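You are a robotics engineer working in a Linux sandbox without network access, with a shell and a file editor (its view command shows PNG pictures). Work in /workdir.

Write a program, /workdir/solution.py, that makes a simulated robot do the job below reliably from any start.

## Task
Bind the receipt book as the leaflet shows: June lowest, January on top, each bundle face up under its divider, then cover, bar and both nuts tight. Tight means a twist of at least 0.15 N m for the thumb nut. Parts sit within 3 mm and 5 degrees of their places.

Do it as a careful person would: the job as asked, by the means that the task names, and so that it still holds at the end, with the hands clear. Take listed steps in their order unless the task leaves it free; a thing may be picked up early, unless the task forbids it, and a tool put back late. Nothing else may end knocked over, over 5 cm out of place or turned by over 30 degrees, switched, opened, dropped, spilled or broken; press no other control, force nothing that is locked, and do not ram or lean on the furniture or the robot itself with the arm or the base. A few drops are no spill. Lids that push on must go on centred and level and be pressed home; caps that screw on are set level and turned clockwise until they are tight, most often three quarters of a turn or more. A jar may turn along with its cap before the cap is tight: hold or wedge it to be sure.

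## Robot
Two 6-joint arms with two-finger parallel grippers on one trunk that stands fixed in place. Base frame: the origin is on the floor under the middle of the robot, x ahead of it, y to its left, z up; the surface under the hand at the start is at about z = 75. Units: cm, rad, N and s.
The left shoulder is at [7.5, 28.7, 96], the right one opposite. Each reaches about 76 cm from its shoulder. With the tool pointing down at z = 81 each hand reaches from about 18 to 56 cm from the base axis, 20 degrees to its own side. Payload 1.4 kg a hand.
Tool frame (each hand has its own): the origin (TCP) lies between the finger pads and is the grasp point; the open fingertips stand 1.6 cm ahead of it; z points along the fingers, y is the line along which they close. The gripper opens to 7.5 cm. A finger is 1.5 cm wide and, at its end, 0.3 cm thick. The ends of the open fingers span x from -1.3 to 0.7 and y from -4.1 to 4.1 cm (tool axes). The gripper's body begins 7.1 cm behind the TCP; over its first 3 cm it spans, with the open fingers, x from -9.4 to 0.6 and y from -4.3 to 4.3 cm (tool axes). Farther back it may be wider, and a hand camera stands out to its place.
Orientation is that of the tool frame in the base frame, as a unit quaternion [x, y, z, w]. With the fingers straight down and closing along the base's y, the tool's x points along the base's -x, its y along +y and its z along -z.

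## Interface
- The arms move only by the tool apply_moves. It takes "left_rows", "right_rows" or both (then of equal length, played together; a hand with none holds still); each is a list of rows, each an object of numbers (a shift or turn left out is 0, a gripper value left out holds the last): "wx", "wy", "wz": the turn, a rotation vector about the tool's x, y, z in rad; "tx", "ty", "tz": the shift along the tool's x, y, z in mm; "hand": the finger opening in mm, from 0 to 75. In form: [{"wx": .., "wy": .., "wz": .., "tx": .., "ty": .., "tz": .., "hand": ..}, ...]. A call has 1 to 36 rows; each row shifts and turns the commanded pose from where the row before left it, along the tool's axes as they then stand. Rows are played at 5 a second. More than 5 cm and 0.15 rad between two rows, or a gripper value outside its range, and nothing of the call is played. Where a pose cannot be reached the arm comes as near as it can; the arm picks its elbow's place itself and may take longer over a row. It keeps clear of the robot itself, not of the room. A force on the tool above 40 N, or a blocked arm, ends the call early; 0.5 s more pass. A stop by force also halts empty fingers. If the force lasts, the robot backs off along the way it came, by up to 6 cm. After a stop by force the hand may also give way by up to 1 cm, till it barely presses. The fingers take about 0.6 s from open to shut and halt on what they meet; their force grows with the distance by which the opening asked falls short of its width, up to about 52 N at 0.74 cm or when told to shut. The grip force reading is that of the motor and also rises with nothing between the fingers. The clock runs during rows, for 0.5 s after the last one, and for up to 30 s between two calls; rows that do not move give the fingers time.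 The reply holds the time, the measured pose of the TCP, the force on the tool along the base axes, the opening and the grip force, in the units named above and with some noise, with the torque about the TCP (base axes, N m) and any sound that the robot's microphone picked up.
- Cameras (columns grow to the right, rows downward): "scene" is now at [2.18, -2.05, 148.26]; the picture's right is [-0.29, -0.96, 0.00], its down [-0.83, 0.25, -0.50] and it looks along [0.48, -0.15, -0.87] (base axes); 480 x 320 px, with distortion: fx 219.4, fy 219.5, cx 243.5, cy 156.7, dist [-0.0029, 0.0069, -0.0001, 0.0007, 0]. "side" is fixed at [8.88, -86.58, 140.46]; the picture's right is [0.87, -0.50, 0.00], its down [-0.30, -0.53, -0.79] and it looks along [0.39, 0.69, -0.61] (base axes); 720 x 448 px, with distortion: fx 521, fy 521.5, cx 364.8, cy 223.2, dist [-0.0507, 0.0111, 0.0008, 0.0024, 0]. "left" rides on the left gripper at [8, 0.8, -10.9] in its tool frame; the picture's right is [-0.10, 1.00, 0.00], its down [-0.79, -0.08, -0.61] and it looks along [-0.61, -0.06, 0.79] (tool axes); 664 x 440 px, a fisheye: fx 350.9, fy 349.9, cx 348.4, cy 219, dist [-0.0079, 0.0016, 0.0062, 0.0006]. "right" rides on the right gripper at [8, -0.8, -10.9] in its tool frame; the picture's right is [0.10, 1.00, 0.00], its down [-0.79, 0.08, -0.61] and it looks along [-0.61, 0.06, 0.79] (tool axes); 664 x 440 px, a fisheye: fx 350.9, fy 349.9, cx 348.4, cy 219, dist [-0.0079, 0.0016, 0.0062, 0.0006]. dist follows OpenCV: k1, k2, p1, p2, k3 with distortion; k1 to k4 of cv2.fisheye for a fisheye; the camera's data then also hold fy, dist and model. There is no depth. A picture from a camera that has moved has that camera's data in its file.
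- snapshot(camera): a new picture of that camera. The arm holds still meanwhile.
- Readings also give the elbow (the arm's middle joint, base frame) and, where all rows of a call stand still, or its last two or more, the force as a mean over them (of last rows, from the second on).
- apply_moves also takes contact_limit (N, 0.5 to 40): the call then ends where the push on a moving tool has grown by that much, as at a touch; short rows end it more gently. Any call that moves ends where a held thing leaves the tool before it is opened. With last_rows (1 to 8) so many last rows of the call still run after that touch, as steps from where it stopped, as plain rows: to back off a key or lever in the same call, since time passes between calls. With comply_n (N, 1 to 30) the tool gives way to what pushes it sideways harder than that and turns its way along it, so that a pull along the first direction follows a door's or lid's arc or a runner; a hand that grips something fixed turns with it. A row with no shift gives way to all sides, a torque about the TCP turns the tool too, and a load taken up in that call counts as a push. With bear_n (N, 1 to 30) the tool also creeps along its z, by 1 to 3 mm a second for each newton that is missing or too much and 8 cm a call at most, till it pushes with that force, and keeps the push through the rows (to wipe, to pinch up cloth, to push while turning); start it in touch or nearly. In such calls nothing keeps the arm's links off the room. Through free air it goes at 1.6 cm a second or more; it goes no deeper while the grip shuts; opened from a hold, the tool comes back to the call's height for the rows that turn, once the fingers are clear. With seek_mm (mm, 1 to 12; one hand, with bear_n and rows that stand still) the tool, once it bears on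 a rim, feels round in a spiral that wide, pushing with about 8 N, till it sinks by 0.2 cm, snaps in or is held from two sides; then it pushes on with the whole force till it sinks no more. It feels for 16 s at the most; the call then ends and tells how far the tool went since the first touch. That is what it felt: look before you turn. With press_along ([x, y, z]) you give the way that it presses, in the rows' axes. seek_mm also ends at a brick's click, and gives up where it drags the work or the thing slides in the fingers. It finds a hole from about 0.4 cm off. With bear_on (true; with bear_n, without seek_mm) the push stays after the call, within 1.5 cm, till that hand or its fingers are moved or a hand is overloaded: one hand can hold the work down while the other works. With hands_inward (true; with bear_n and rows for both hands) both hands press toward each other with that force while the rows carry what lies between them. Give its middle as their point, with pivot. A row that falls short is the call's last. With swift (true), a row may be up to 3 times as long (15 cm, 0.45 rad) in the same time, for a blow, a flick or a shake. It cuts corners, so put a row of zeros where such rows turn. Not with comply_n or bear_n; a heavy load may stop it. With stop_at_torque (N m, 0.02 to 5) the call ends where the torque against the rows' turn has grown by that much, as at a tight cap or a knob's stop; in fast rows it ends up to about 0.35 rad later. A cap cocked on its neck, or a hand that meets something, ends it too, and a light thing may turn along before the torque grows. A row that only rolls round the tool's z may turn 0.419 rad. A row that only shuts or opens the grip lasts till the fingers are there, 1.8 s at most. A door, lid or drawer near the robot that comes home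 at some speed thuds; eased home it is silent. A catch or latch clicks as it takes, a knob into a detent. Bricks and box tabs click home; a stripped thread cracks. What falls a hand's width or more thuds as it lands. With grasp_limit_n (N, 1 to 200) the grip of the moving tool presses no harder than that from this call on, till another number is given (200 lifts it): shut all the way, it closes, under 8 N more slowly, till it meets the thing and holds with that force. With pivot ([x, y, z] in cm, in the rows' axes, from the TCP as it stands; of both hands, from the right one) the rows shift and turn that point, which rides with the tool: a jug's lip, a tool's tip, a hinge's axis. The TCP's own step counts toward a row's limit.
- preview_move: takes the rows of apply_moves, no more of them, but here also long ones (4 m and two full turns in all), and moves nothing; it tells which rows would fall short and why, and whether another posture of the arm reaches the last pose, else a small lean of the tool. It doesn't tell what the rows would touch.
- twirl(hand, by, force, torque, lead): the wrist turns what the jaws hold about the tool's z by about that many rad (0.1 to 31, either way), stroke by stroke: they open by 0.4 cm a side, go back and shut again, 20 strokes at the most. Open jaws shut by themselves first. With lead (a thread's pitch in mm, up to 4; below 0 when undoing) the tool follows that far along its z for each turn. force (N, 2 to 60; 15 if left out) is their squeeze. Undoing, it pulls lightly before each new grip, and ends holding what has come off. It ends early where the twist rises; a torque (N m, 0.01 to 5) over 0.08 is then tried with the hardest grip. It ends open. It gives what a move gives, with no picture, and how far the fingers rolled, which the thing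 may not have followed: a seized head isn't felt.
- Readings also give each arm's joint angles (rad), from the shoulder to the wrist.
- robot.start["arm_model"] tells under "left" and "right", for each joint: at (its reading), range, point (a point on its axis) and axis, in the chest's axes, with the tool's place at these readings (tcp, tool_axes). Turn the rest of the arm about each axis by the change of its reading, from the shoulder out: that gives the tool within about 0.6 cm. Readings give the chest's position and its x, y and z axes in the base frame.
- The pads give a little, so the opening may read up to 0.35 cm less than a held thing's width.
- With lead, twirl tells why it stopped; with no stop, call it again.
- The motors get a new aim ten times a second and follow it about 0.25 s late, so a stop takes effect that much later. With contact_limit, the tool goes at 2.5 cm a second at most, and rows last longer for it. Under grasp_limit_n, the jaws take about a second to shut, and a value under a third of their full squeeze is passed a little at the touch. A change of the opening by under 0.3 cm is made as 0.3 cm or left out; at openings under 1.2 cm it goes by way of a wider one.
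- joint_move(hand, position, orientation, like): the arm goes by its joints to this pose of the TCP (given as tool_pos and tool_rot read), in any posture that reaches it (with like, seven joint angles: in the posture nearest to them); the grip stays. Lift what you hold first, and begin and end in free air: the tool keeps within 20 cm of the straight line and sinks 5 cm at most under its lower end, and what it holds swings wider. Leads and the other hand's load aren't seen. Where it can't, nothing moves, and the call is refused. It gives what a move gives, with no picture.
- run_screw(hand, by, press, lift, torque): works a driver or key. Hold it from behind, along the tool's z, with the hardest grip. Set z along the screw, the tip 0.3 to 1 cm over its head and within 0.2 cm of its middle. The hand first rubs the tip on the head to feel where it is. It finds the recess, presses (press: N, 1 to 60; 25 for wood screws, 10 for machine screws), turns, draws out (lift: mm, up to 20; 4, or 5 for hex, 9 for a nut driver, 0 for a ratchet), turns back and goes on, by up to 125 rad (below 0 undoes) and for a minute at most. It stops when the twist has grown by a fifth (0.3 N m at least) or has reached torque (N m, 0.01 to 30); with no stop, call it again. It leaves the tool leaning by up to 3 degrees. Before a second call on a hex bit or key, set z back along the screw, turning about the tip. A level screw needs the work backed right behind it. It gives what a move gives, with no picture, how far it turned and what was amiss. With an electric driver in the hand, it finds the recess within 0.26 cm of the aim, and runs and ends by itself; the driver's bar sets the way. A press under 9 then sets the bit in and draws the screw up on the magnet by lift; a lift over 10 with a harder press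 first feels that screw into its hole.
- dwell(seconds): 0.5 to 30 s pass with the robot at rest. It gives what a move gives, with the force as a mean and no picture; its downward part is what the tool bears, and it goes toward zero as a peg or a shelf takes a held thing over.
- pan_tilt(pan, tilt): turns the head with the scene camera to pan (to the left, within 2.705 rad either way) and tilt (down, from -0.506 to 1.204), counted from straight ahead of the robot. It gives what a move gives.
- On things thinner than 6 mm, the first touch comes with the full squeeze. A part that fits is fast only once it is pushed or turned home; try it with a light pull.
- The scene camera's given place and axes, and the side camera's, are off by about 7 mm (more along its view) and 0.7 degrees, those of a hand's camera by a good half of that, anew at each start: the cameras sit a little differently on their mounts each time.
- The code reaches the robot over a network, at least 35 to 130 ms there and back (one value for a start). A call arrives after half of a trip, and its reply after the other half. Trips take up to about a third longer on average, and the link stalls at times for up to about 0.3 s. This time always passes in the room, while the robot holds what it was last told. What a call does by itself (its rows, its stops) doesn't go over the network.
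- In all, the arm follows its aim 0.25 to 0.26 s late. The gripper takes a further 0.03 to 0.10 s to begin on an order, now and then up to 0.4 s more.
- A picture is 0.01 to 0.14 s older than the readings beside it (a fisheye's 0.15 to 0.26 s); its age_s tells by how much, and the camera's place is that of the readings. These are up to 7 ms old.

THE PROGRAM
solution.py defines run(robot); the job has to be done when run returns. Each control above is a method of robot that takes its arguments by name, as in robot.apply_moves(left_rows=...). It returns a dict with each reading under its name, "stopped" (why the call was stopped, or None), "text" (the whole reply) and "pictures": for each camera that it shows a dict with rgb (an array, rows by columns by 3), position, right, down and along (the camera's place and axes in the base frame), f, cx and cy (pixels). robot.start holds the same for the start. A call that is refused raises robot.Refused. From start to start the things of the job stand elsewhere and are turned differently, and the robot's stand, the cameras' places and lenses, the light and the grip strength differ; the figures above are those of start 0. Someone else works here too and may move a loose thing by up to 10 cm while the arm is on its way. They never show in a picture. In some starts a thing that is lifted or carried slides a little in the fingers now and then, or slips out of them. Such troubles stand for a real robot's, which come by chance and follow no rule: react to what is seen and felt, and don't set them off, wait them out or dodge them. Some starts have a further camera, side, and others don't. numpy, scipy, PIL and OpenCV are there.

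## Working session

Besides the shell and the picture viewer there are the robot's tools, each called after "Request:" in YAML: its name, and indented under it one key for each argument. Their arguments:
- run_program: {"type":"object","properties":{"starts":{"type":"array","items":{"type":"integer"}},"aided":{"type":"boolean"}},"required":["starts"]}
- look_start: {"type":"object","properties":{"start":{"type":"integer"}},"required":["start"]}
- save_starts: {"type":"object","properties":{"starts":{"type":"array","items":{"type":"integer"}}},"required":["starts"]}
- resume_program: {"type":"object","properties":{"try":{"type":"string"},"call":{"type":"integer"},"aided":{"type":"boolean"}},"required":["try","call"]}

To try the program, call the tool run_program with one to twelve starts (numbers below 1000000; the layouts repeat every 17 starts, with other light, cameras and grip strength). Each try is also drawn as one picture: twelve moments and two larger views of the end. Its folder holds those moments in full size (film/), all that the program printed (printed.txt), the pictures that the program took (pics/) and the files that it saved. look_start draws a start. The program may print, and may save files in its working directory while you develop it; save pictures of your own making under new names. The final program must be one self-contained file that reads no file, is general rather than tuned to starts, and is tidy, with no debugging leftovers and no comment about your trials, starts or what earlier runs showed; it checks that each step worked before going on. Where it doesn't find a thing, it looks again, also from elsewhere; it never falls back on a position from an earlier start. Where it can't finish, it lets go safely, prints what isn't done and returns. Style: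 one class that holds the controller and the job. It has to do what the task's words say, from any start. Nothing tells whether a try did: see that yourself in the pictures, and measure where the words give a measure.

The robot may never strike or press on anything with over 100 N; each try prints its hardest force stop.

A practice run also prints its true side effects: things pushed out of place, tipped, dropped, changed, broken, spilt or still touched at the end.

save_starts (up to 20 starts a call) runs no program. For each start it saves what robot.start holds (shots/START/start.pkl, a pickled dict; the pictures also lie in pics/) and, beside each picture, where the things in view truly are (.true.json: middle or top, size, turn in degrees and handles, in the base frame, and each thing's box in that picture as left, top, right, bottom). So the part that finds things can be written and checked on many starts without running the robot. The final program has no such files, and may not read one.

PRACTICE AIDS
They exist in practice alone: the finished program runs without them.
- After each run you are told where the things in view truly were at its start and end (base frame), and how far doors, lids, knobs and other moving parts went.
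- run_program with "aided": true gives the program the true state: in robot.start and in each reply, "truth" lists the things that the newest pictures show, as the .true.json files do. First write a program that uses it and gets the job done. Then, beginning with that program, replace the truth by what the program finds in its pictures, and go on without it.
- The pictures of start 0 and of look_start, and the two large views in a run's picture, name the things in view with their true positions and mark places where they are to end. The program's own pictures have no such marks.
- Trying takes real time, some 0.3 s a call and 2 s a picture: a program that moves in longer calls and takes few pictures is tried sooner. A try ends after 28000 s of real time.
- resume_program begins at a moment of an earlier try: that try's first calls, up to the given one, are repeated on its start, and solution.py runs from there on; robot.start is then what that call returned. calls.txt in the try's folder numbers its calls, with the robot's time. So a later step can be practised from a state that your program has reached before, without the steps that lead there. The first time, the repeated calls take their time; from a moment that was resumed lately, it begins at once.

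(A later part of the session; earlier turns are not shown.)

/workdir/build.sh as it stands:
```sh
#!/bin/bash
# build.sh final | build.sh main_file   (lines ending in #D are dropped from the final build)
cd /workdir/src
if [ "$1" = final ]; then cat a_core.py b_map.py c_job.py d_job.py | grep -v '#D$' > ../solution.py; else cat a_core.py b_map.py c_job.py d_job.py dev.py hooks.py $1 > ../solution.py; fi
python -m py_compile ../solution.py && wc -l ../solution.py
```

```bash
cd /workdir && sed -n 1,290p src/d_job.py
```

```text
    def recognise(self, view, thing, found):
        """Whether what was found is this very thing, and face up."""
        if not found or thing.name not in FACES + ["board"]:
            return bool(found)
        rivals = [name for name in FACES + ["board"] if name not in [t.name for t in self.stack[:-1]]]
        own = likeness(view, found.pose, thing.name)
        return own > 0.2 and own > max(likeness(view, found.pose, name) for name in rivals) - 0.1

    def sweep(self, view, thing, under):
        """What may be the thing in a whole view, however it is turned, if it lies at about this height."""
        around = looked_at(view, under + SIZE[thing.kind][2])
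        if thing.kind == "nut":
            others = [t.pose for t in self.things.values() if t.kind == "nut" and t is not thing]
            # The book's yellow and orange dividers look brassy too.
            end = -6.8 if under > RISER else 7.0
            book = carry(self.things["board"].pose, list(product((-8.3, end), (-3.4, 3.4), (0, self.stack_height()))))
            for guess in detect(without(view, [book]), "brass", around, 20, [0.0], 5):
                found = guess.score > 0.55 and locate_nut([view], guess.pose)
                if found and found.quality > 0.6 and all(apart(found.pose, other) > 2 for other in others):
                    yield found
            return
        turns = 0.05 * np.arange(-31, 32) if thing.kind == "bar" else 0.07 * np.arange(-45, 45)
        for guess in detect(view, thing.kind, around, 20, turns, 12):
            found = best_fit(view, thing.kind, [guess.pose], LOOSE, [(9, 5, 3, 2)], 0.72)
            if found and found.seen > 0.7 and found.worst > 0.4 and self.recognise(view, thing, found):
                yield found

    def search(self, thing, heights=None):
        """Looks for a thing where it last was, then over the whole desk; heights are what it may lie on."""
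        low = [TRAY] if thing.kind == "nut" else [DESK + 0.3, RISER, RISER + 1.2]
        heights = heights or low + [BOOK + self.stack_height()]
        x, y = self.things["board"].pose[:2, 3]
        side = 1 if thing.kind in ("nut", "bundle") else -1
        places = [(x + dx, y + side * dy) for dy in (36, 24, 12, 0, 48, -12, -24, -36, -48) for dx in (-10, 0, 10, -18)
                  if x + dx > 22]
        if thing.pose is not None:
            last = thing.pose[:2, 3]
            places = [last] + sorted(places, key=lambda place: norm(place - last))
        for x, y in places:
            above = tool_at(x, y, TRAY, lean=min(0.3, (x - 33) / 50)) @ at(z=-13.5)
            view = self.look_from(self.arm_near(above), above)
            finds = [found for under in heights for found in self.sweep(view, thing, under)
                     if sum(apart(found.pose, decoy) < 2 for decoy in thing.decoys) < 2]
            if finds:
                thing.pose, thing.lost = max(finds, key=lambda found: found.quality).pose, False
                return
        raise LookupError(f"the {thing.name} was not found")

    # ------------------------------------------------------------ taking and putting

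    def stack_height(self):
        return sum(SIZE[thing.kind][2] for thing in self.stack if thing.kind != "nut")

    def ways_to_carry(self, thing, source, target, awkward):
        """The arms and grips that take the thing from source to target; after a miss, at another place on it."""
        kind = thing.kind
        shifts = np.roll([0, 0.7, -0.7, 4.5] if kind == "bar" else [0, 1.5, -2.0, 3.0], -thing.misses)
        choices = [(0, [0]), (0, [0.7, -0.7, 1.4, -1.4])] if kind == "nut" else [(s, [0, np.pi]) for s in shifts[:2]]
        arms = sorted(self.arms, key=lambda arm: apart(arm.base, source))
        for (shift, yaws), lean, arm in product(choices, LEANS, arms):
            for grip in (grip_for(kind, lean, shift, yaw) for yaw in yaws):
                start, end = facing(arm, kind, source) @ grip, facing(arm, kind, target) @ grip
                if reaches(arm, end, start, at(z=3) @ start) and (awkward or self.has_room(start, kind)):
                    yield arm, grip

    def has_room(self, tool, kind):
        return clear_of_book(inv(self.things["board"].pose) @ tool, gap=opening_for(kind))

    def way_to_book(self, thing, source, awkward):
        """As above for the book. Only an awkward way leans the hand far or uses up the arm's reach."""
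        hover = self.things["board"].pose @ on_posts(thing, POST_HEIGHT + 1.0)
        for arm, grip in self.ways_to_carry(thing, source, hover, awkward):
            if awkward or lean_of(grip) < 0.39 and reaches(arm, at(0.7) @ facing(arm, thing.kind, hover) @ grip):
                return arm, grip
        return None

    def spots_for(self, thing):
        """Free places near the book where the thing can be laid down and taken again."""
        book, spots = self.things["board"].pose, self.free_spots
        desk = [level(book @ at(-16, y), DESK) for y in (0, 2, -2)]
        if thing.kind == "bar":
            spots = [between(a, b, 0.5) @ at(yaw=np.pi / 2) for a, b in combinations(spots, 2) if apart(a, b) < 9]
        spots = sorted(spots, key=lambda spot: apart(spot, book @ at(-8)))
        spots = {"nut": desk + spots, "bundle": spots + desk}.get(thing.kind, spots)
        return [spot @ at(z=SIZE[thing.kind][2]) for spot in spots
                if abs(spot[1, 3]) < 15 and not any(in_the_way(spot, thing.kind, t) for t in self.things.values())]

    def plan(self, thing):
        """The arm, grip and spot for the thing's next move: to the book, or to a spot from which that works."""
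        moves = list(product((False, True), [None] + self.spots_for(thing)))
        if in_the_way(self.things["board"].pose, "board", thing) or self.covers_another(thing):
            moves.sort(key=lambda move: move[1] is None)
        for awkward, spot in moves:
            way = self.way_to_book(thing, thing.pose if spot is None else spot, awkward)
            if way and spot is None:
                return *way, None
            for arm, grip in self.ways_to_carry(thing, thing.pose, spot, awkward) if way else []:
                if self.has_room(facing(arm, thing.kind, spot) @ grip, thing.kind):
                    return arm, grip, facing(arm, thing.kind, spot)
        raise LookupError(f"the {thing.name} is out of reach")

    def tipping_place(self, arm):
        """A free spot in front, turned so that the hand can lean far both ways over it."""
        spots = [spot for spot in self.free_spots if (inv(self.things["board"].pose) @ spot)[0, 3] < -5]
        spots.sort(key=lambda spot: abs(apart(arm.base, spot) - 33))
        for spot, heading in product(spots, [1.25, -1.25, 1.0, -1.0, 1.45, -1.45, 0.75, -0.75]):
            place = at(*spot[:3, 3], heading)
            tools = [place @ tool_at(z=z, lean=lean) @ at(z=-1) for z, lean in product((0.7, 4.6), (-0.73, 0.73))]
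            if self.arm_near(place) is arm and reaches(arm, *tools) and all(self.has_room(t, "nut") for t in tools):
                return place
        raise LookupError("there is no room to set a fallen nut upright")

    def way_to_right(self, arm, nut):
        """The grip and the spot for a fallen nut that leave it as nearly upright as one move can."""
        place, ways = self.tipping_place(arm), []
        for grip in pinches(nut.pose):
            tool, lean = nut.pose @ grip, lean_of(grip)
            rest = np.sign(lean) * np.pi / 2 * np.ceil((abs(lean) - 1.1) / (np.pi / 2))
            last = np.clip(lean - rest, -0.7, 0.7)
            cost = abs(lean - last) + 5 * abs(tool[2, 1]) + 0.5 * tool[2, 2] + 10 * (not self.has_room(tool, "nut"))
            ways.append((cost, grip, place @ pitched(lean - last) @ at(yaw=-yaw_of(grip))))
        for _, grip, spot in sorted(ways, key=lambda way: way[0]):
            path = [at(z=4) @ between(nut.pose, spot, share) @ grip for share in (0, 0.3, 0.6)]
            if reaches(arm, nut.pose @ grip, *path):
                return grip, at(z=middle_height(spot)) @ spot
        raise LookupError(f"the fallen {nut.name} is out of reach")

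    def covers_another(self, thing):
        """Whether this sheet lies so squarely on another that a grip would take both."""
        others = [t.pose for t in self.things.values() if t.name in FACES and t is not thing and t not in self.stack]
        return thing.name in FACES and any((abs((inv(thing.pose) @ pose)[:2, 3]) < [8, 2]).all() for pose in others)

    def inspect(self, arm, thing, grip):
        """Tells whether the thing lies about where it is expected, and measures it."""
        if thing.kind == "nut":
            return self.inspect_nut(arm, thing)
        for shift in (at(), at(2, 2, 3)):
            view = self.look_from(arm, at(z=5.0) @ thing.pose @ grip, shift)
            found = locate(view, thing.kind, thing.pose, 1.5, ROUGH if tilt_of(thing.pose) < 0.01 else LOOSE)
            if self.recognise(view, thing, found):
                flat = best_fit(view, thing.kind, [level(found.pose)], ROUGH, least=found.quality - 0.03) or found
                thing.pose = level(flat.pose) if tilt_of(flat.pose) < 0.04 else found.pose
                for top in np.add([DESK, TRAY, RISER], SIZE[thing.kind][2]):
                    if abs(thing.pose[2, 3] - top) < 0.15:
                        thing.pose = slid_to(view, thing.pose, top)
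                return True
        return False

    def inspect_nut(self, arm, nut):
        """A nut is too small to tell its distance, so it is looked at from two sides."""
        place = at(*nut.pose[:3, 3], bearing(arm, nut.pose))
        lean = np.clip((apart(arm.base, place) - 36) / 45, 0, 0.5)
        found = locate_nut([self.look_from(arm, place @ tool_at(yaw=yaw, lean=lean) @ at(z=-6)) for yaw in (-0.3, 0.3)],
                           place)
        if found:
            nut.pose = facing(arm, "nut", found.pose)
        self.dbg = found  #D
        return bool(found)

    def feel_face(self, arm, thing, goal):
        """Feels for the thing's face, then brings the open fingers down no deeper than it is thick."""
        depth = -carry(inv(thing.pose) @ goal, [0, 0, FINGERTIP])[2]
        self.open(arm, 2.5)
        self.sink(arm, at(z=depth + 0.6) @ goal, 1.2, 0.3)
        self.move(arm, at(z=depth - 0.5) @ goal, pace=0.3, free=False)
        bent = 0.012 * arm.force[2]
        goal = at(z=(self.tool(arm) - goal)[2, 3] + bent - 0.65 * SIZE[thing.kind][2]) @ goal
        log('   felt', show(inv(thing.pose) @ self.tool(arm) @ at(z=FINGERTIP)), arm.force)  #D
        for _ in range(6):
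            self.move(arm, at(z=1.2) @ goal, pace=0.5, free=False)
            self.open(arm, opening_for(thing.kind))
            for height in (0.8, 0.5, 0.3, 0.15, 0.08, 0.0, 0.0, 0.0, 0.0):
                if (self.tool(arm) - goal)[2, 3] > 0.03:
                    self.move(arm, at(z=height) @ goal, pace=0.2)
            log('   shallow', (self.tool(arm) - goal)[:3, 3])  #D
            if abs((self.tool(arm) - goal)[2, 3]) < 0.25 * SIZE[thing.kind][2]:
                break

    def pick(self, arm, thing, grip):
        goal, thing.origin = thing.pose @ grip, thing.pose
        self.move(arm, at(z=3.2) @ goal, pace=1.5)
        if self.covers_another(thing) or thing.name in FACES and thing.misses % 2:
            self.feel_face(arm, thing, goal)
        else:
            self.open(arm, opening_for(thing.kind))
            self.sink(arm, at(z=1.3) @ goal, 1.2, 0.2)
            self.move(arm, goal, pace=0.5, free=False)
        self.shut(arm, GRIP_FORCE[thing.kind])
        arm.holds, arm.grip = thing, inv(thing.pose) @ at(z=(self.tool(arm) - goal)[2, 3]) @ goal
        if abs(arm.gap - SIZE[thing.kind][1]) > 0.6:
            thing.misses += 1
            raise RuntimeError(f"the fingers missed the {thing.name}")
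        self.move(arm, at(z=4.0) @ goal, pace=1.0)
        on_riser = abs(thing.origin[2, 3] - SIZE[thing.kind][2] - RISER) < 0.3
        if thing.name in FACES and on_riser and all(apart(thing.origin, spot) > 3 for spot in self.free_spots):
            self.free_spots.append(level(thing.origin, RISER))

    def look_at_held(self, arm, least=0.62, spreads=(AT_HEIGHT,)):
        """Measures how the thing sits in the fingers; spreads tell how well that is known of a nut."""
        view, thing, best = self.look(arm), arm.holds, None
        if thing.kind == "nut":
            least, trials = 0.5, product([0], (0, 0.35, -0.35), spreads)
        else:
            trials = product([0, 0.1, -0.1, 0.2, -0.2, 0.35, -0.35], (0, 0.35, -0.35), [HELD])
        for pitch, rise, spread in trials:
            expected = self.tool(arm) @ inv(arm.grip) @ at(z=rise) @ pitched(pitch)
            found = locate(view, thing.kind, expected, 2.0, spread, least)
            if found and (not best or found.quality > best.quality + 0.05):
                best = found
            if best and (thing.kind == "nut" or best.quality > least + 0.14 and best.worst > 0.2):
                break
        if not best:
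            raise RuntimeError(f"the {thing.name} does not sit right in the fingers")
        self.dbg = best  #D
        thing.pose, arm.grip = best.pose, inv(best.pose) @ self.tool(arm)
        return view

    def put_down(self, arm, spot):
        thing = arm.holds
        self.travel(arm, at(z=3.0) @ spot @ arm.grip)
        if thing.kind != "nut":
            with suppress(RuntimeError):
                self.look_at_held(arm)
        self.sink(arm, at(z=0.7) @ spot @ arm.grip, 1.2, 0.2)
        self.move(arm, spot @ arm.grip, pace=0.5, free=False)
        self.open(arm, opening_for(thing.kind))
        thing.pose = spot
        self.move(arm, at(z=4.0) @ spot @ arm.grip, pace=1.5)

    # ------------------------------------------------------------ the book

    def fit_posts(self, view, book, above, spread, which=(0, 1)):
        """The book's pose by what shows of these posts above the given height."""
        groups = edges("posts", carry(inv(book), view.pose[:3, 3]))
        shape = [(name, group[group[:, 2] > above]) for k, (name, group) in enumerate(groups)
                 if k // 2 in which and group[:, 2].max() > above]
        fits = [fit(view, shape, book @ at(x, y), spread, (3, 2), book) for x in (-0.1, 0.1) for y in (-0.12, 0, 0.12)]
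        return max(fits, key=lambda f: f.quality + f.matched.mean() - 0.03 * f.strain)

    def top_of_book(self):
        """What the book shows from above, and its place in the book's frame."""
        top, barred = [self.things["board"], *self.stack[:len(FACES)]][-1], len(self.stack) > len(FACES)
        seat = at(z=self.stack_height() - barred * SIZE["bar"][2])
        kind = "barred" if barred else top.kind
        return Record(name=top.name, kind=kind, pose=self.things["board"].pose @ seat, decoys=[]), seat

    def see_book(self, arm, view):
        """Measures the book by its top part and the posts; tells whether both are as expected."""
        top, seat = self.top_of_book()
        found = locate(view, top.kind, top.pose, 2.0, ROUGH)
        if not found or abs((found.pose - top.pose)[2, 3]) > 0.7 or tilt_of(found.pose) > 0.05:
            return False
        book = slid_to(view, level(found.pose), BOOK + seat[2, 3]) @ inv(seat)
        self.dbg = found, Record(quality=0, worst=0, pose=book)  #D
        if top.kind != "barred":
            posts = self.fit_posts(view, book, self.stack_height() + 0.1, (0.25, 0.2, 0.1, 0.001, 0.001, 0.015))
            self.dbg = found, posts  #D
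            if posts.quality < 0.35:
                return False
            book = posts.pose
        self.things["board"].pose, self.book_seen_by = book, arm
        return True

    def look_at_book(self, arm, lean):
        board = self.things["board"]
        for attempt, shift in enumerate([at(-2.5), at(-4, 0, 3), at(-3, -2, 2)] * 2):
            if attempt == 3:
                top, seat = self.top_of_book()
                self.search(top, [top.pose[2, 3] - SIZE[top.kind][2]])
                board.pose = level(top.pose @ inv(seat), BOOK)
            height = max(POST_HEIGHT + 2.7, self.stack_height() + 5.5)
            above = shift @ board.pose @ tool_at(z=height, lean=np.clip(lean, -0.2, 0.25))
            if self.see_book(arm, self.look_from(arm, above)):
                return
        raise RuntimeError("the book is not as it was left")

    def thread(self, arm, on_tips):
        """Brings the held thing over the posts and a little way down them; on_tips is its pose as it meets them."""
        thing = arm.holds

        def over_tips(height, x=0.0, y=0.0):
            return at(x, y, height) @ on_tips @ arm.grip

        def depth():
            return (over_tips(0) - self.tool(arm))[2, 3]

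        for x, y in PECKS if thing.kind == "nut" else PECKS[:7]:
            self.sink(arm, over_tips(0.35, x, y), 0.9, 0.07)
            self.note(arm, 'hover', x, y)  #D
```

```bash
cd /workdir && sed -n 290,530p src/d_job.py; cat src/dev.py src/hooks.py src/m_drop.py src/m_stack.py
```

```text
            self.note(arm, 'hover', x, y)  #D
            self.move(arm, over_tips(-1.0, x, y), pace=0.2, free=False)
            self.note(arm, 'down', x, y)  #D
            if thing.kind == "nut" and depth() < 0.3:
                arm.grip = at(z=-depth()) @ arm.grip
                self.look_at_held(arm)
            for radius in (0.13, 0.26):
                if depth() < 0.45:
                    ring = [*arc(x, y, 0, radius, count=8)[[*range(8), 0], :2], (x, y)]
                    self.move(arm, *[over_tips(-1.0, *place) for place in ring], pace=0.15, free=False)
                    self.note(arm, 'stirred', x, y)  #D
            if depth() > 0.45:
                return
            self.move(arm, over_tips(1.5), pace=1.0, free=False)
            self.look_at_held(arm)
        thing.misses += 1
        raise RuntimeError(f"the {thing.name} did not go onto the posts")

    def lay_on_stack(self, arm):
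        """Threads the held part, checks that the posts stand through it and lets it down."""
        thing, book, height = arm.holds, self.things["board"].pose, self.stack_height()

        def down_to(underside):
            return book @ on_posts(thing, underside) @ arm.grip

        self.travel(arm, down_to(POST_HEIGHT + 1.5))
        self.look_at_held(arm)
        self.thread(arm, book @ on_posts(thing, POST_HEIGHT))
        self.move(arm, down_to(max(POST_HEIGHT - 1.7, height + 0.5)), pace=0.4, free=False)
        view = self.look_at_held(arm, 0.5)
        holes = carry(inv(book) @ thing.pose @ inv(on_posts(thing, 0)), np.c_[POSTS, [0, 0]])[:, 2].max()
        posts = self.fit_posts(view, book, min(holes + SIZE[thing.kind][2], POST_HEIGHT - 0.5),
                               (0.15, 0.15, 0.1, 0.002, 0.002, 0.02))
        log('   threaded %.2f' % (holes - POST_HEIGHT), 'posts q %.2f' % posts.quality, show(inv(book) @ posts.pose))  #D
        if holes > POST_HEIGHT - 0.45 or posts.quality < 0.3:
            thing.misses += 1
            raise RuntimeError(f"the {thing.name} is not on both posts")
        tips = carry(arm.grip, [(x, y, FINGERTIP) for x in (-0.5, 0.6) for y in (-arm.gap / 2, arm.gap / 2)])
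        under = height + max(0.05, 0.1 - tips[:, 2].min() - SIZE[thing.kind][2])
        while not clear_of_posts(on_posts(thing, under) @ arm.grip):
            under += 0.1
        if holes - under > 1.5:
            self.move(arm, down_to(under + 0.7), pace=0.6)
        self.move(arm, down_to(under), pace=0.4, free=False)
        self.open(arm, SIZE[thing.kind][1] + 1.4)
        self.stack.append(thing)
        self.move(arm, down_to(max(under + 2.0, POST_HEIGHT + 0.8)), pace=1.5)
        self.look_at_book(arm, lean_of(arm.grip))

    # ------------------------------------------------------------ the nuts

    def set_nut(self, arm):
        """Sets the held nut on its post and leaves it there, down at the thread."""
        nut, book = arm.holds, self.things["board"].pose
        tip = facing(arm, "nut", book @ on_posts(nut, POST_HEIGHT))
        low, high = turning_range(arm, tip, arm.grip)
        tip = tip @ at(yaw=np.clip(-yaw_of(tip @ arm.grip), low, high))
        self.travel(arm, at(z=1.6) @ tip @ arm.grip)
        post = self.fit_posts(self.look_at_held(arm, spreads=(HELD_NUT, AT_HEIGHT)), book, self.stack_height() + 0.1,
                              (0.1, 0.1, 0.01, 0.001, 0.001, 0.001), [int(nut.name == "far nut")])
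        log('   tip q %.2f' % post.quality, show(inv(book) @ post.pose))  #D
        if post.quality < 0.4:
            raise RuntimeError("the post is not where it was")
        self.thread(arm, tip)
        self.open(arm, opening_for("nut"))
        self.stack.append(nut)

    def way_to_turn(self, axis):
        """The arm, its grip on a nut and the turns at which each stroke starts and ends."""
        ways = []
        for arm, lean in product(self.arms, LEANS):
            grip = grip_for("nut", lean)
            low, high = turning_range(arm, facing(arm, "nut", axis), grip)
            sweep = min(high - low, 2.1)
            start = np.clip(sweep / 2, low + sweep, high)
            if sweep > 0.55:
                merit = sweep - 2 * abs(lean - 0.22) - 0.02 * apart(arm.base, axis)
                ways.append((merit, arm, grip, start, start - sweep))
        if not ways:
            raise LookupError("a post is out of reach")
        return max(ways, key=lambda way: way[0])[1:]

    def stroke(self, arm, nut, grip, start, end, final):
        """Turns the nut clockwise, bearing down so that the book stays put; tells whether the twist stopped it."""
        press, spin, torque = (15, 0.02, 0.3) if final else (8, 0.09, 0.12)
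        push = press * self.things["board"].pose[:3, :3] @ [0, -0.1, -1]

        def held(turn):
            return nut.pose @ at(yaw=turn) @ grip

        def turned():
            return yaw_of(inv(nut.pose) @ self.tool(arm))

        if final:
            start, end = (start + end) / 2 + 0.3, (start + end) / 2 - 0.3
        self.move(arm, *map(held, np.linspace(turned(), start, 12)), spin=0.125)
        self.note2(arm, nut, grip, 'open')  #D
        self.play(arm, self.rows_to(arm, [held(start)]) + [{"hand": 0.0}], False, grasp_limit_n=200)
        if abs(arm.gap - SIZE["nut"][1]) > 0.5:
            raise RuntimeError(f"the fingers missed the {nut.name}")
        rows = [row for share in (0.5, 1) for row in self.rows_to(arm, [held(start)], push=share * push)]
        self.play(arm, rows, False)
        self.note2(arm, nut, grip, 'pressed')  #D
        rows = self.rows_to(arm, [held(turn) for turn in np.linspace(start, end, 12)], 1.0, spin, push)
        stopped = self.play(arm, rows, False, stop_at_torque=torque)
        self.note2(arm, nut, grip, 'turned')  #D
        self.play(arm, self.rows_to(arm, [held(turned())]) + [{"hand": 10 * opening_for("nut")}], False)
        self.open(arm, opening_for("nut"))
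        return "torque" in str(stopped)

    def reach_for_nut(self, nut):
        """Brings the open fingers round a nut on its post."""
        for _ in range(2):
            seat = self.things["board"].pose @ on_posts(nut, self.stack_height())
            arm, grip, start, end = self.way_to_turn(seat)
            log('== turn', nut.name, arm.side, 'lean %.0f' % np.degrees(lean_of(grip)), start, end)  #D
            nut.pose = seat
            if self.inspect(arm, nut, grip) and tilt_of(nut.pose) < 0.1:
                nut.pose = level(nut.pose, min(seat[2, 3], nut.pose[2, 3] + 0.2))
                self.open(arm, opening_for("nut"))
                self.move(arm, at(z=2.5) @ nut.pose @ grip, nut.pose @ grip, pace=1.0)
                return arm, grip, start, end
            self.look_at_book(arm, lean_of(grip))
        self.stack.remove(nut)
        nut.lost = True
        raise RuntimeError(f"the {nut.name} is not on its post")

    def tighten(self, nut):
        """Runs the nut down till it resists, then till it stands the full twist; tells whether it had to be turned."""
        snug = nut.name in self.done
        arm, grip, start, end = self.reach_for_nut(nut)
        self.book_seen_by = None
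        for count in range(int(70 / (start - end))):
            stopped = self.stroke(arm, nut, grip, start, end, snug)
            if stopped and snug:
                self.move(arm, at(z=4) @ self.tool(arm), pace=1.0)
                return count > 0
            snug = stopped
        raise LookupError(f"the {nut.name} does not get tight")

    # ------------------------------------------------------------ the job

    def find_again(self, arm, thing, grip=None):
        """Measures the thing from close by, or else searches for it; tells whether it lay as expected."""
        expected = thing.pose = facing(arm, thing.kind, thing.pose)
        if not self.inspect(arm, thing, grip):
            thing.decoys.append(expected)
            self.search(thing)
            return False
        return norm(vector_of(inv(expected) @ thing.pose) / [1, 1, 1, 0.3, 0.3, 0.3]) < 1.3

    def right_nut(self, nut):
        """Turns a fallen nut toward upright."""
        arm = self.arm_near(nut.pose)
        if self.find_again(arm, nut) and has_fallen(nut):
            grip, spot = self.way_to_right(arm, nut)
            log('== right', arm.side, 'lean %.0f' % np.degrees(lean_of(grip)), (nut.pose @ grip)[2, :3], 'to tilt %.0f' % np.degrees(tilt_of(spot)))  #D
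            self.pick(arm, nut, grip)
            self.put_down(arm, spot)

    def fetch(self, thing):
        """Takes the thing up with a hand that reaches the book, passing it on by way of a free spot if need be."""
        for _ in range(16):
            if has_fallen(thing):
                self.right_nut(thing)
                continue
            arm, grip, spot = self.plan(thing)
            log('==', thing.name, arm.side, 'lean %.0f' % np.degrees(np.arcsin(grip[0, 2])), 'relay' if spot is not None else '')  #D
            if spot is None and self.book_seen_by is not arm:
                self.look_at_book(arm, lean_of(grip))
            if self.find_again(arm, thing, grip) and reaches(arm, thing.pose @ grip):
                self.pick(arm, thing, grip)
                if spot is None:
                    return arm
                self.put_down(arm, spot)
        raise RuntimeError(f"the {thing.name} could not be taken")

    def let_go(self):
        """Gets both hands free and up; what a hand still holds goes back to where it came from."""
        for arm in self.arms:
            thing = arm.holds
            if thing:
                self.play(arm, [{}], False)
                thing.pose, thing.lost = self.tool(arm) @ inv(arm.grip), True
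                if abs(arm.gap - SIZE[thing.kind][1]) < 0.6:
                    self.move(arm, at(z=max(0.5, CRUISE - self.tool(arm)[2, 3])) @ self.tool(arm), pace=0.6, free=False)
                    self.put_down(arm, thing.origin)
                    thing.lost = False
            self.open(arm)
            if self.tool(arm)[2, 3] < CRUISE - 1:
                self.move(arm, at(z=CRUISE - self.tool(arm)[2, 3]) @ self.tool(arm), pace=1.0, free=False)

    def is_seated(self, thing):
        """Whether a thing that got out of the fingers has come to lie in its place on the posts."""
        seat = self.things["board"].pose @ on_posts(thing, self.stack_height())
        allowed = [0.6, 0.4, 0.7, 0.06, 0.06, 0.8 / SIZE[thing.kind][0]]
        return (abs(vector_of(inv(seat) @ thing.pose)) < allowed).all()

    def add(self, name):
        """Puts a thing in its place, starting over when a step does not work; tells whether there was work to do."""
        thing = self.things.setdefault(name, make_thing(name))
        for _ in range(7):
            try:
                if thing.lost:
                    self.search(thing)
                    if self.is_seated(thing):
                        self.stack.append(thing)
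                if thing not in self.stack:
                    (self.set_nut if thing.kind == "nut" else self.lay_on_stack)(self.fetch(thing))
                return thing.kind != "nut" or self.tighten(thing)
            except RuntimeError as trouble:
                log('TROUBLE', trouble)  #D
                print(f"Starting over with the {name}: {trouble}.")
                self.book_seen_by = None
                self.let_go()
        raise RuntimeError(f"the {name} could not be put in place")

    def do_job(self):
        try:
            self.survey()
            for name in ORDER:
                self.add(name)
                self.done.append(name)
            # The second nut squeezes the stack further, which may leave the first one slack.
            for name in 2 * NUTS:
                if not self.add(name):
                    break
        except (RuntimeError, LookupError, self.robot.Refused) as trouble:
            left = [name for name in ORDER if name not in self.done] or ["last check of the nuts"]
            print(f"Stopped: {trouble}. Not done: {', '.join(left)}.")
            with suppress(RuntimeError, self.robot.Refused):
                self.let_go()
        for arm in self.arms:
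            with suppress(RuntimeError, self.robot.Refused):
                self.park(arm)


def run(robot):
    Binder(robot).do_job()


# ======================= development wrapper =======================
import pickle, os, sys, traceback, time
np.set_printoptions(linewidth=200, suppress=True, precision=2)
COL = dict(purple='June', blue='May', green='April', yellow='March', orange='February', pink='January')
def conv(ts):
    out = {}
    for t in ts:
        n = t['name']; k = [k for k in ('bundle', 'divider', 'cover', 'bar', 'board', 'nut') if k in n]
        if not k or 'centre' not in t: continue
        k = k[0]; name = (COL[n.split()[0]] + ' ' + k) if k in ('bundle', 'divider') else k
        P = at(t['centre'][0], t['centre'][1], 75.7 if k == 'board' else t['foot_top_z'][1], np.radians(t.get('yaw', -90) + 90))
        out[name] = P @ at(0.6 if k == 'divider' else 0.55) if k in ('divider', 'board') else P @ at(z=-.6 * (k == 'nut'))
    return out
LOG = None; EV = []
def log(*a):
    global LOG
    if LOG is None: LOG = open('log.txt', 'w')
    print('[%d %.0f]' % (W.n, W.t), *a, file=LOG, flush=True)
class Wrap:
    def __init__(s, r):
        s.r = r; s.start = r.start; s.Refused = r.Refused; s.n = 0; s.t = 0; s.rec = []; s.truth = conv(r.start.get('truth', [])); s.last = r.start
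    def __getattr__(s, k):
        f = getattr(s.r, k)
        def call(**kw):
            if s.t > 2700: raise SystemError('watchdog')
            d = f(**kw); s.n += 1; s.t = d.get('time_s', s.t); s.truth.update(conv(d.get('truth', [])))
            e = {a: b for a, b in d.items() if a not in ('pictures', 'text') and (a != 'truth' or k == 'snapshot')}
            if k != 'apply_moves' or d['stopped']: e['text'] = d['text'][:1500]
            e['pictures'] = {c: {a: b for a, b in p.items() if a != 'rgb'} for c, p in d.get('pictures', {}).items()}
            s.rec.append((k, kw, e))
            if 'left_tool_pos' in d: s.last = d
            odd = [(a, d[a]) for a in d if a not in s.start and a not in ('truth', 'every row is in reach', 'taken') and 'mean' not in a and 'allow a turn' not in a]
            if d.get('stopped') or odd: log('  !', k, d.get('stopped'), str(odd)[:300])
            return d
        return call
def err(name, P):
    if name not in W.truth: return ''
    v = vector_of(inv(W.truth[name]) @ P); return 'err ' + show(v)
def show(v):
    v = vector_of(v) if np.ndim(v) == 2 else v
    return '%.1f,%.1f,%.1fmm %.1f,%.1f,%.1fdeg' % (*(v[:3] * 10), *np.degrees(v[3:]))
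def hook(name, after=None, before=None):
    f = getattr(Binder, name)
    def g(s, *a, **k):
        if before: before(s, *a, **k)
        r = f(s, *a, **k)
        if after: after(s, r, *a, **k)
        return r
    setattr(Binder, name, g)
def checkpoint(s, tag):
    os.makedirs('state', exist_ok=True)
    pickle.dump({k: v for k, v in vars(s).items() if k not in ('robot', 'views')}, open('state/%04d_%s.pkl' % (W.n, tag.replace(' ', '_')), 'wb'))
def surveyed(s, r):
    for a in s.arms: log(a.side, 'errors/spread', (a.errors - ERROR_MEAN) / ERROR_SPREAD)
    log('missing', [n for n in ORDER if n not in s.things])
    if 'board' in W.truth:
        G = W.truth['board'] @ inv(s.things['board'].pose)
        log('gauge', err('board', s.things['board'].pose), 'wrong', [(n, err(n, G @ t.pose)) for n, t in s.things.items() if n in W.truth and t.pose is not None and apart(G @ t.pose, W.truth[n]) > .4])
    checkpoint(s, 'survey')
hook('survey', surveyed)
def resumed(W, f):
    b = Binder.__new__(Binder); vars(b).update(pickle.load(open(f, 'rb'))); b.robot = W; return b
def run(robot):
    global W
    W = Wrap(robot)
    try:
        main(W)
    except Exception:
        log(traceback.format_exc()); print(traceback.format_exc().splitlines()[-1])
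    pickle.dump(EV, open('ev.pkl', 'wb'))
    pickle.dump(({k: ({c: {a: b for a, b in p.items() if a != 'rgb'} for c, p in v.items()} if k == 'pictures' else v) for k, v in robot.start.items()}, W.rec), open('rec.pkl', 'wb'))
def _book(s, r, arm, view):
    if r:
        f, p = s.dbg; log('   book', arm.side, 'top q %.2f w %.2f posts q %.2f w %.2f' % (f.quality, f.worst, p.quality, p.worst), 'top-in-book', show(inv(p.pose) @ f.pose), '|', show(p.pose))
        EV.append(dict(ev='book', n=W.n, pose=view.pose, book=p.pose, top=f.pose, tool=s.tool(arm), gap=arm.gap, side=arm.side, stack=[t.name for t in s.stack], truth=dict(W.truth)))
    else: log('   book NOT SEEN')
hook('see_book', _book)
hook('inspect', lambda s, r, arm, t, *g: log('   inspect', r, show(inv(s.was) @ t.pose), *(('q %.2f tilt %.0f z %.2f' % (s.dbg.quality, np.degrees(tilt_of(t.pose)), t.pose[2, 3]), rawnut()) if r and t.kind == 'nut' else ())), lambda s, arm, t, *g: setattr(s, 'was', t.pose))
hook('shut', lambda s, r, arm, f: log('   shut', arm.gap, W.last[arm.side + '_grasp_force']))
hook('pick', None, lambda s, arm, t, g: setattr(s, 'g0', g))
def rawnut(): return [(q['centre'], q['yaw'], q['tilt']) for q in W.rec[-1][2].get('truth', []) if 'nut' in q['name']]
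def _held(s, view, arm, *a, **k):
    log('   held', show(s.g0 @ inv(arm.grip)), 'gap', arm.gap, 'q %.2f w %.2f' % (s.dbg.quality, s.dbg.worst))
    EV.append(dict(ev='held', n=W.n, pose=view.pose, name=arm.holds.name, tool=s.tool(arm), grip=arm.grip, g0=s.g0, gap=arm.gap, side=arm.side, truth=dict(W.truth)))
hook('look_at_held', _held)
hook('search', lambda s, r, t, *a: log('   searched', t.name, show(t.pose)))
hook('add', None, lambda s, n: checkpoint(s, n))
def _note(s, arm, tag, x=0, y=0):
    t = arm.holds; seat = on_posts(t, POST_HEIGHT)
    est = inv(s.things['board'].pose @ seat) @ s.tool(arm) @ inv(arm.grip); tr = ''
    if tag == 'hover' and W.truth:
        v = s.look(arm); k = 'nut' if t.kind == 'nut' else t.name
        if k in W.truth: tr = 'true ' + show(inv(W.truth['board'] @ seat) @ W.truth[k])
        EV.append(dict(ev='hover', n=W.n, pose=v.pose, name=t.name, tool=s.tool(arm), grip=arm.grip, gap=arm.gap, side=arm.side, est=est, truth=dict(W.truth)))
    else: EV.append(dict(ev=tag, n=W.n, name=t.name, est=est))
    log('   ' + tag, '(%.2f %.2f)' % (x, y), show(est), 'F', arm.force, tr)
Binder.note = _note
def _note2(s, arm, nut, grip, tag):
    raw = ''
    s.count = getattr(s, 'count', 0) + (tag == 'turned')
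    if tag == 'turned' and W.truth and (s.count % 3 == 1 or W.last.get('stopped') or s.done[-1:] == ['near nut']):
        W.snapshot(camera=arm.side)
        raw = [(q['centre'], q['yaw'], q['tilt']) for q in W.rec[-1][2].get('truth', []) if 'nut' in q['name'] or 'bar' in q['name']]
    log('   ' + tag, show(inv(nut.pose) @ s.tool(arm) @ inv(grip)), arm.force, arm.torque, arm.gap, raw)
Binder.note2 = _note2
hook('tighten', None, lambda s, n, **k: checkpoint(s, 'tighten'))
def main(W):
    rng = np.random.default_rng(int(1000 * sum(W.start['left_force'] + W.start['right_tool_pos']) ** 2) % 100000 + SEED)
    s = Binder(W); todo = set()
    move, travel = Binder.move, Binder.travel
    def travel2(s, arm, goal):
        s.drop = arm.holds is not None and arm.holds.name in todo and apart(s.tool(arm), goal) > 6
        travel(s, arm, goal)
    def move2(s, arm, *goals, **k):
        if not getattr(s, 'drop', False): return move(s, arm, *goals, **k)
        s.drop = False; t = arm.holds; todo.discard(t.name)
        rows = s.rows_to(arm, goals); n = int(rng.integers(2, len(rows) - 1)); rows = rows[:n + 2]
        rows[n - 1]['hand'] = 10 * SIZE[t.kind][1] + 9
        s.play(arm, rows, False)
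        arm.command = s.cmd0
        for r in rows: arm.command = arm.command @ pose_of([r.get(a, 0) / 10 for a in ('tx', 'ty', 'tz')] + [r.get(a, 0) for a in ('wx', 'wy', 'wz')])
        arm.aim = solve_angles(arm, arm.command, arm.angles, read_pose, 0)[0] - arm.lag
        s.look(arm); log('DROP', t.name, n, 'hand', (inv(s.things['board'].pose) @ s.tool(arm))[:3, 3], 'true', raw(t.name))
        raise RuntimeError('injected')
    def move3(s, arm, *goals, **k):
        s.cmd0 = arm.command
        return move2(s, arm, *goals, **k)
    Binder.move, Binder.travel = move3, travel2
    s.survey()
    todo.update(n for n in ORDER if rng.random() < (0.3 if n in FACES[:-1] else 0.6)); log('todo', todo)
    fails = 0
    Binder.tighten = lambda s, nut: s.let_go()
    for name in ORDER[:-1]:
        if fails and name not in FACES or fails > 1 or W.t > 1500: break
        try:
            s.add(name); s.done.append(name)
        except (RuntimeError, LookupError) as e:
            log('FAILED', name, e); fails += 1; s.let_go()
    log('END')
def raw(name):
    key = name.split()[-1]; col = [c for c, m in COL.items() if m in name]
    return [(q['centre'], q['yaw'], q['tilt']) for q in W.rec[-1][2].get('truth', []) if key in q['name'] and (not col or col[0] in q['name'])]
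SEED = 0
def main(W):
    Binder(W).do_job(); log('END')
```

```bash
cd /workdir && ./build.sh final && python tools/lint.py; grep -n "log(\|#D\|self.dbg\|note" solution.py | head
```

```text
1420 ../solution.py
undefined []
unused ['run', '__init__', '_']
unused fields []
rows_to no self
tool no self
discover no self
survey_poses no self
fit_posts no self
self.missing set()
432:    logs = np.log(np.asarray(rgb) + 10.0)
```

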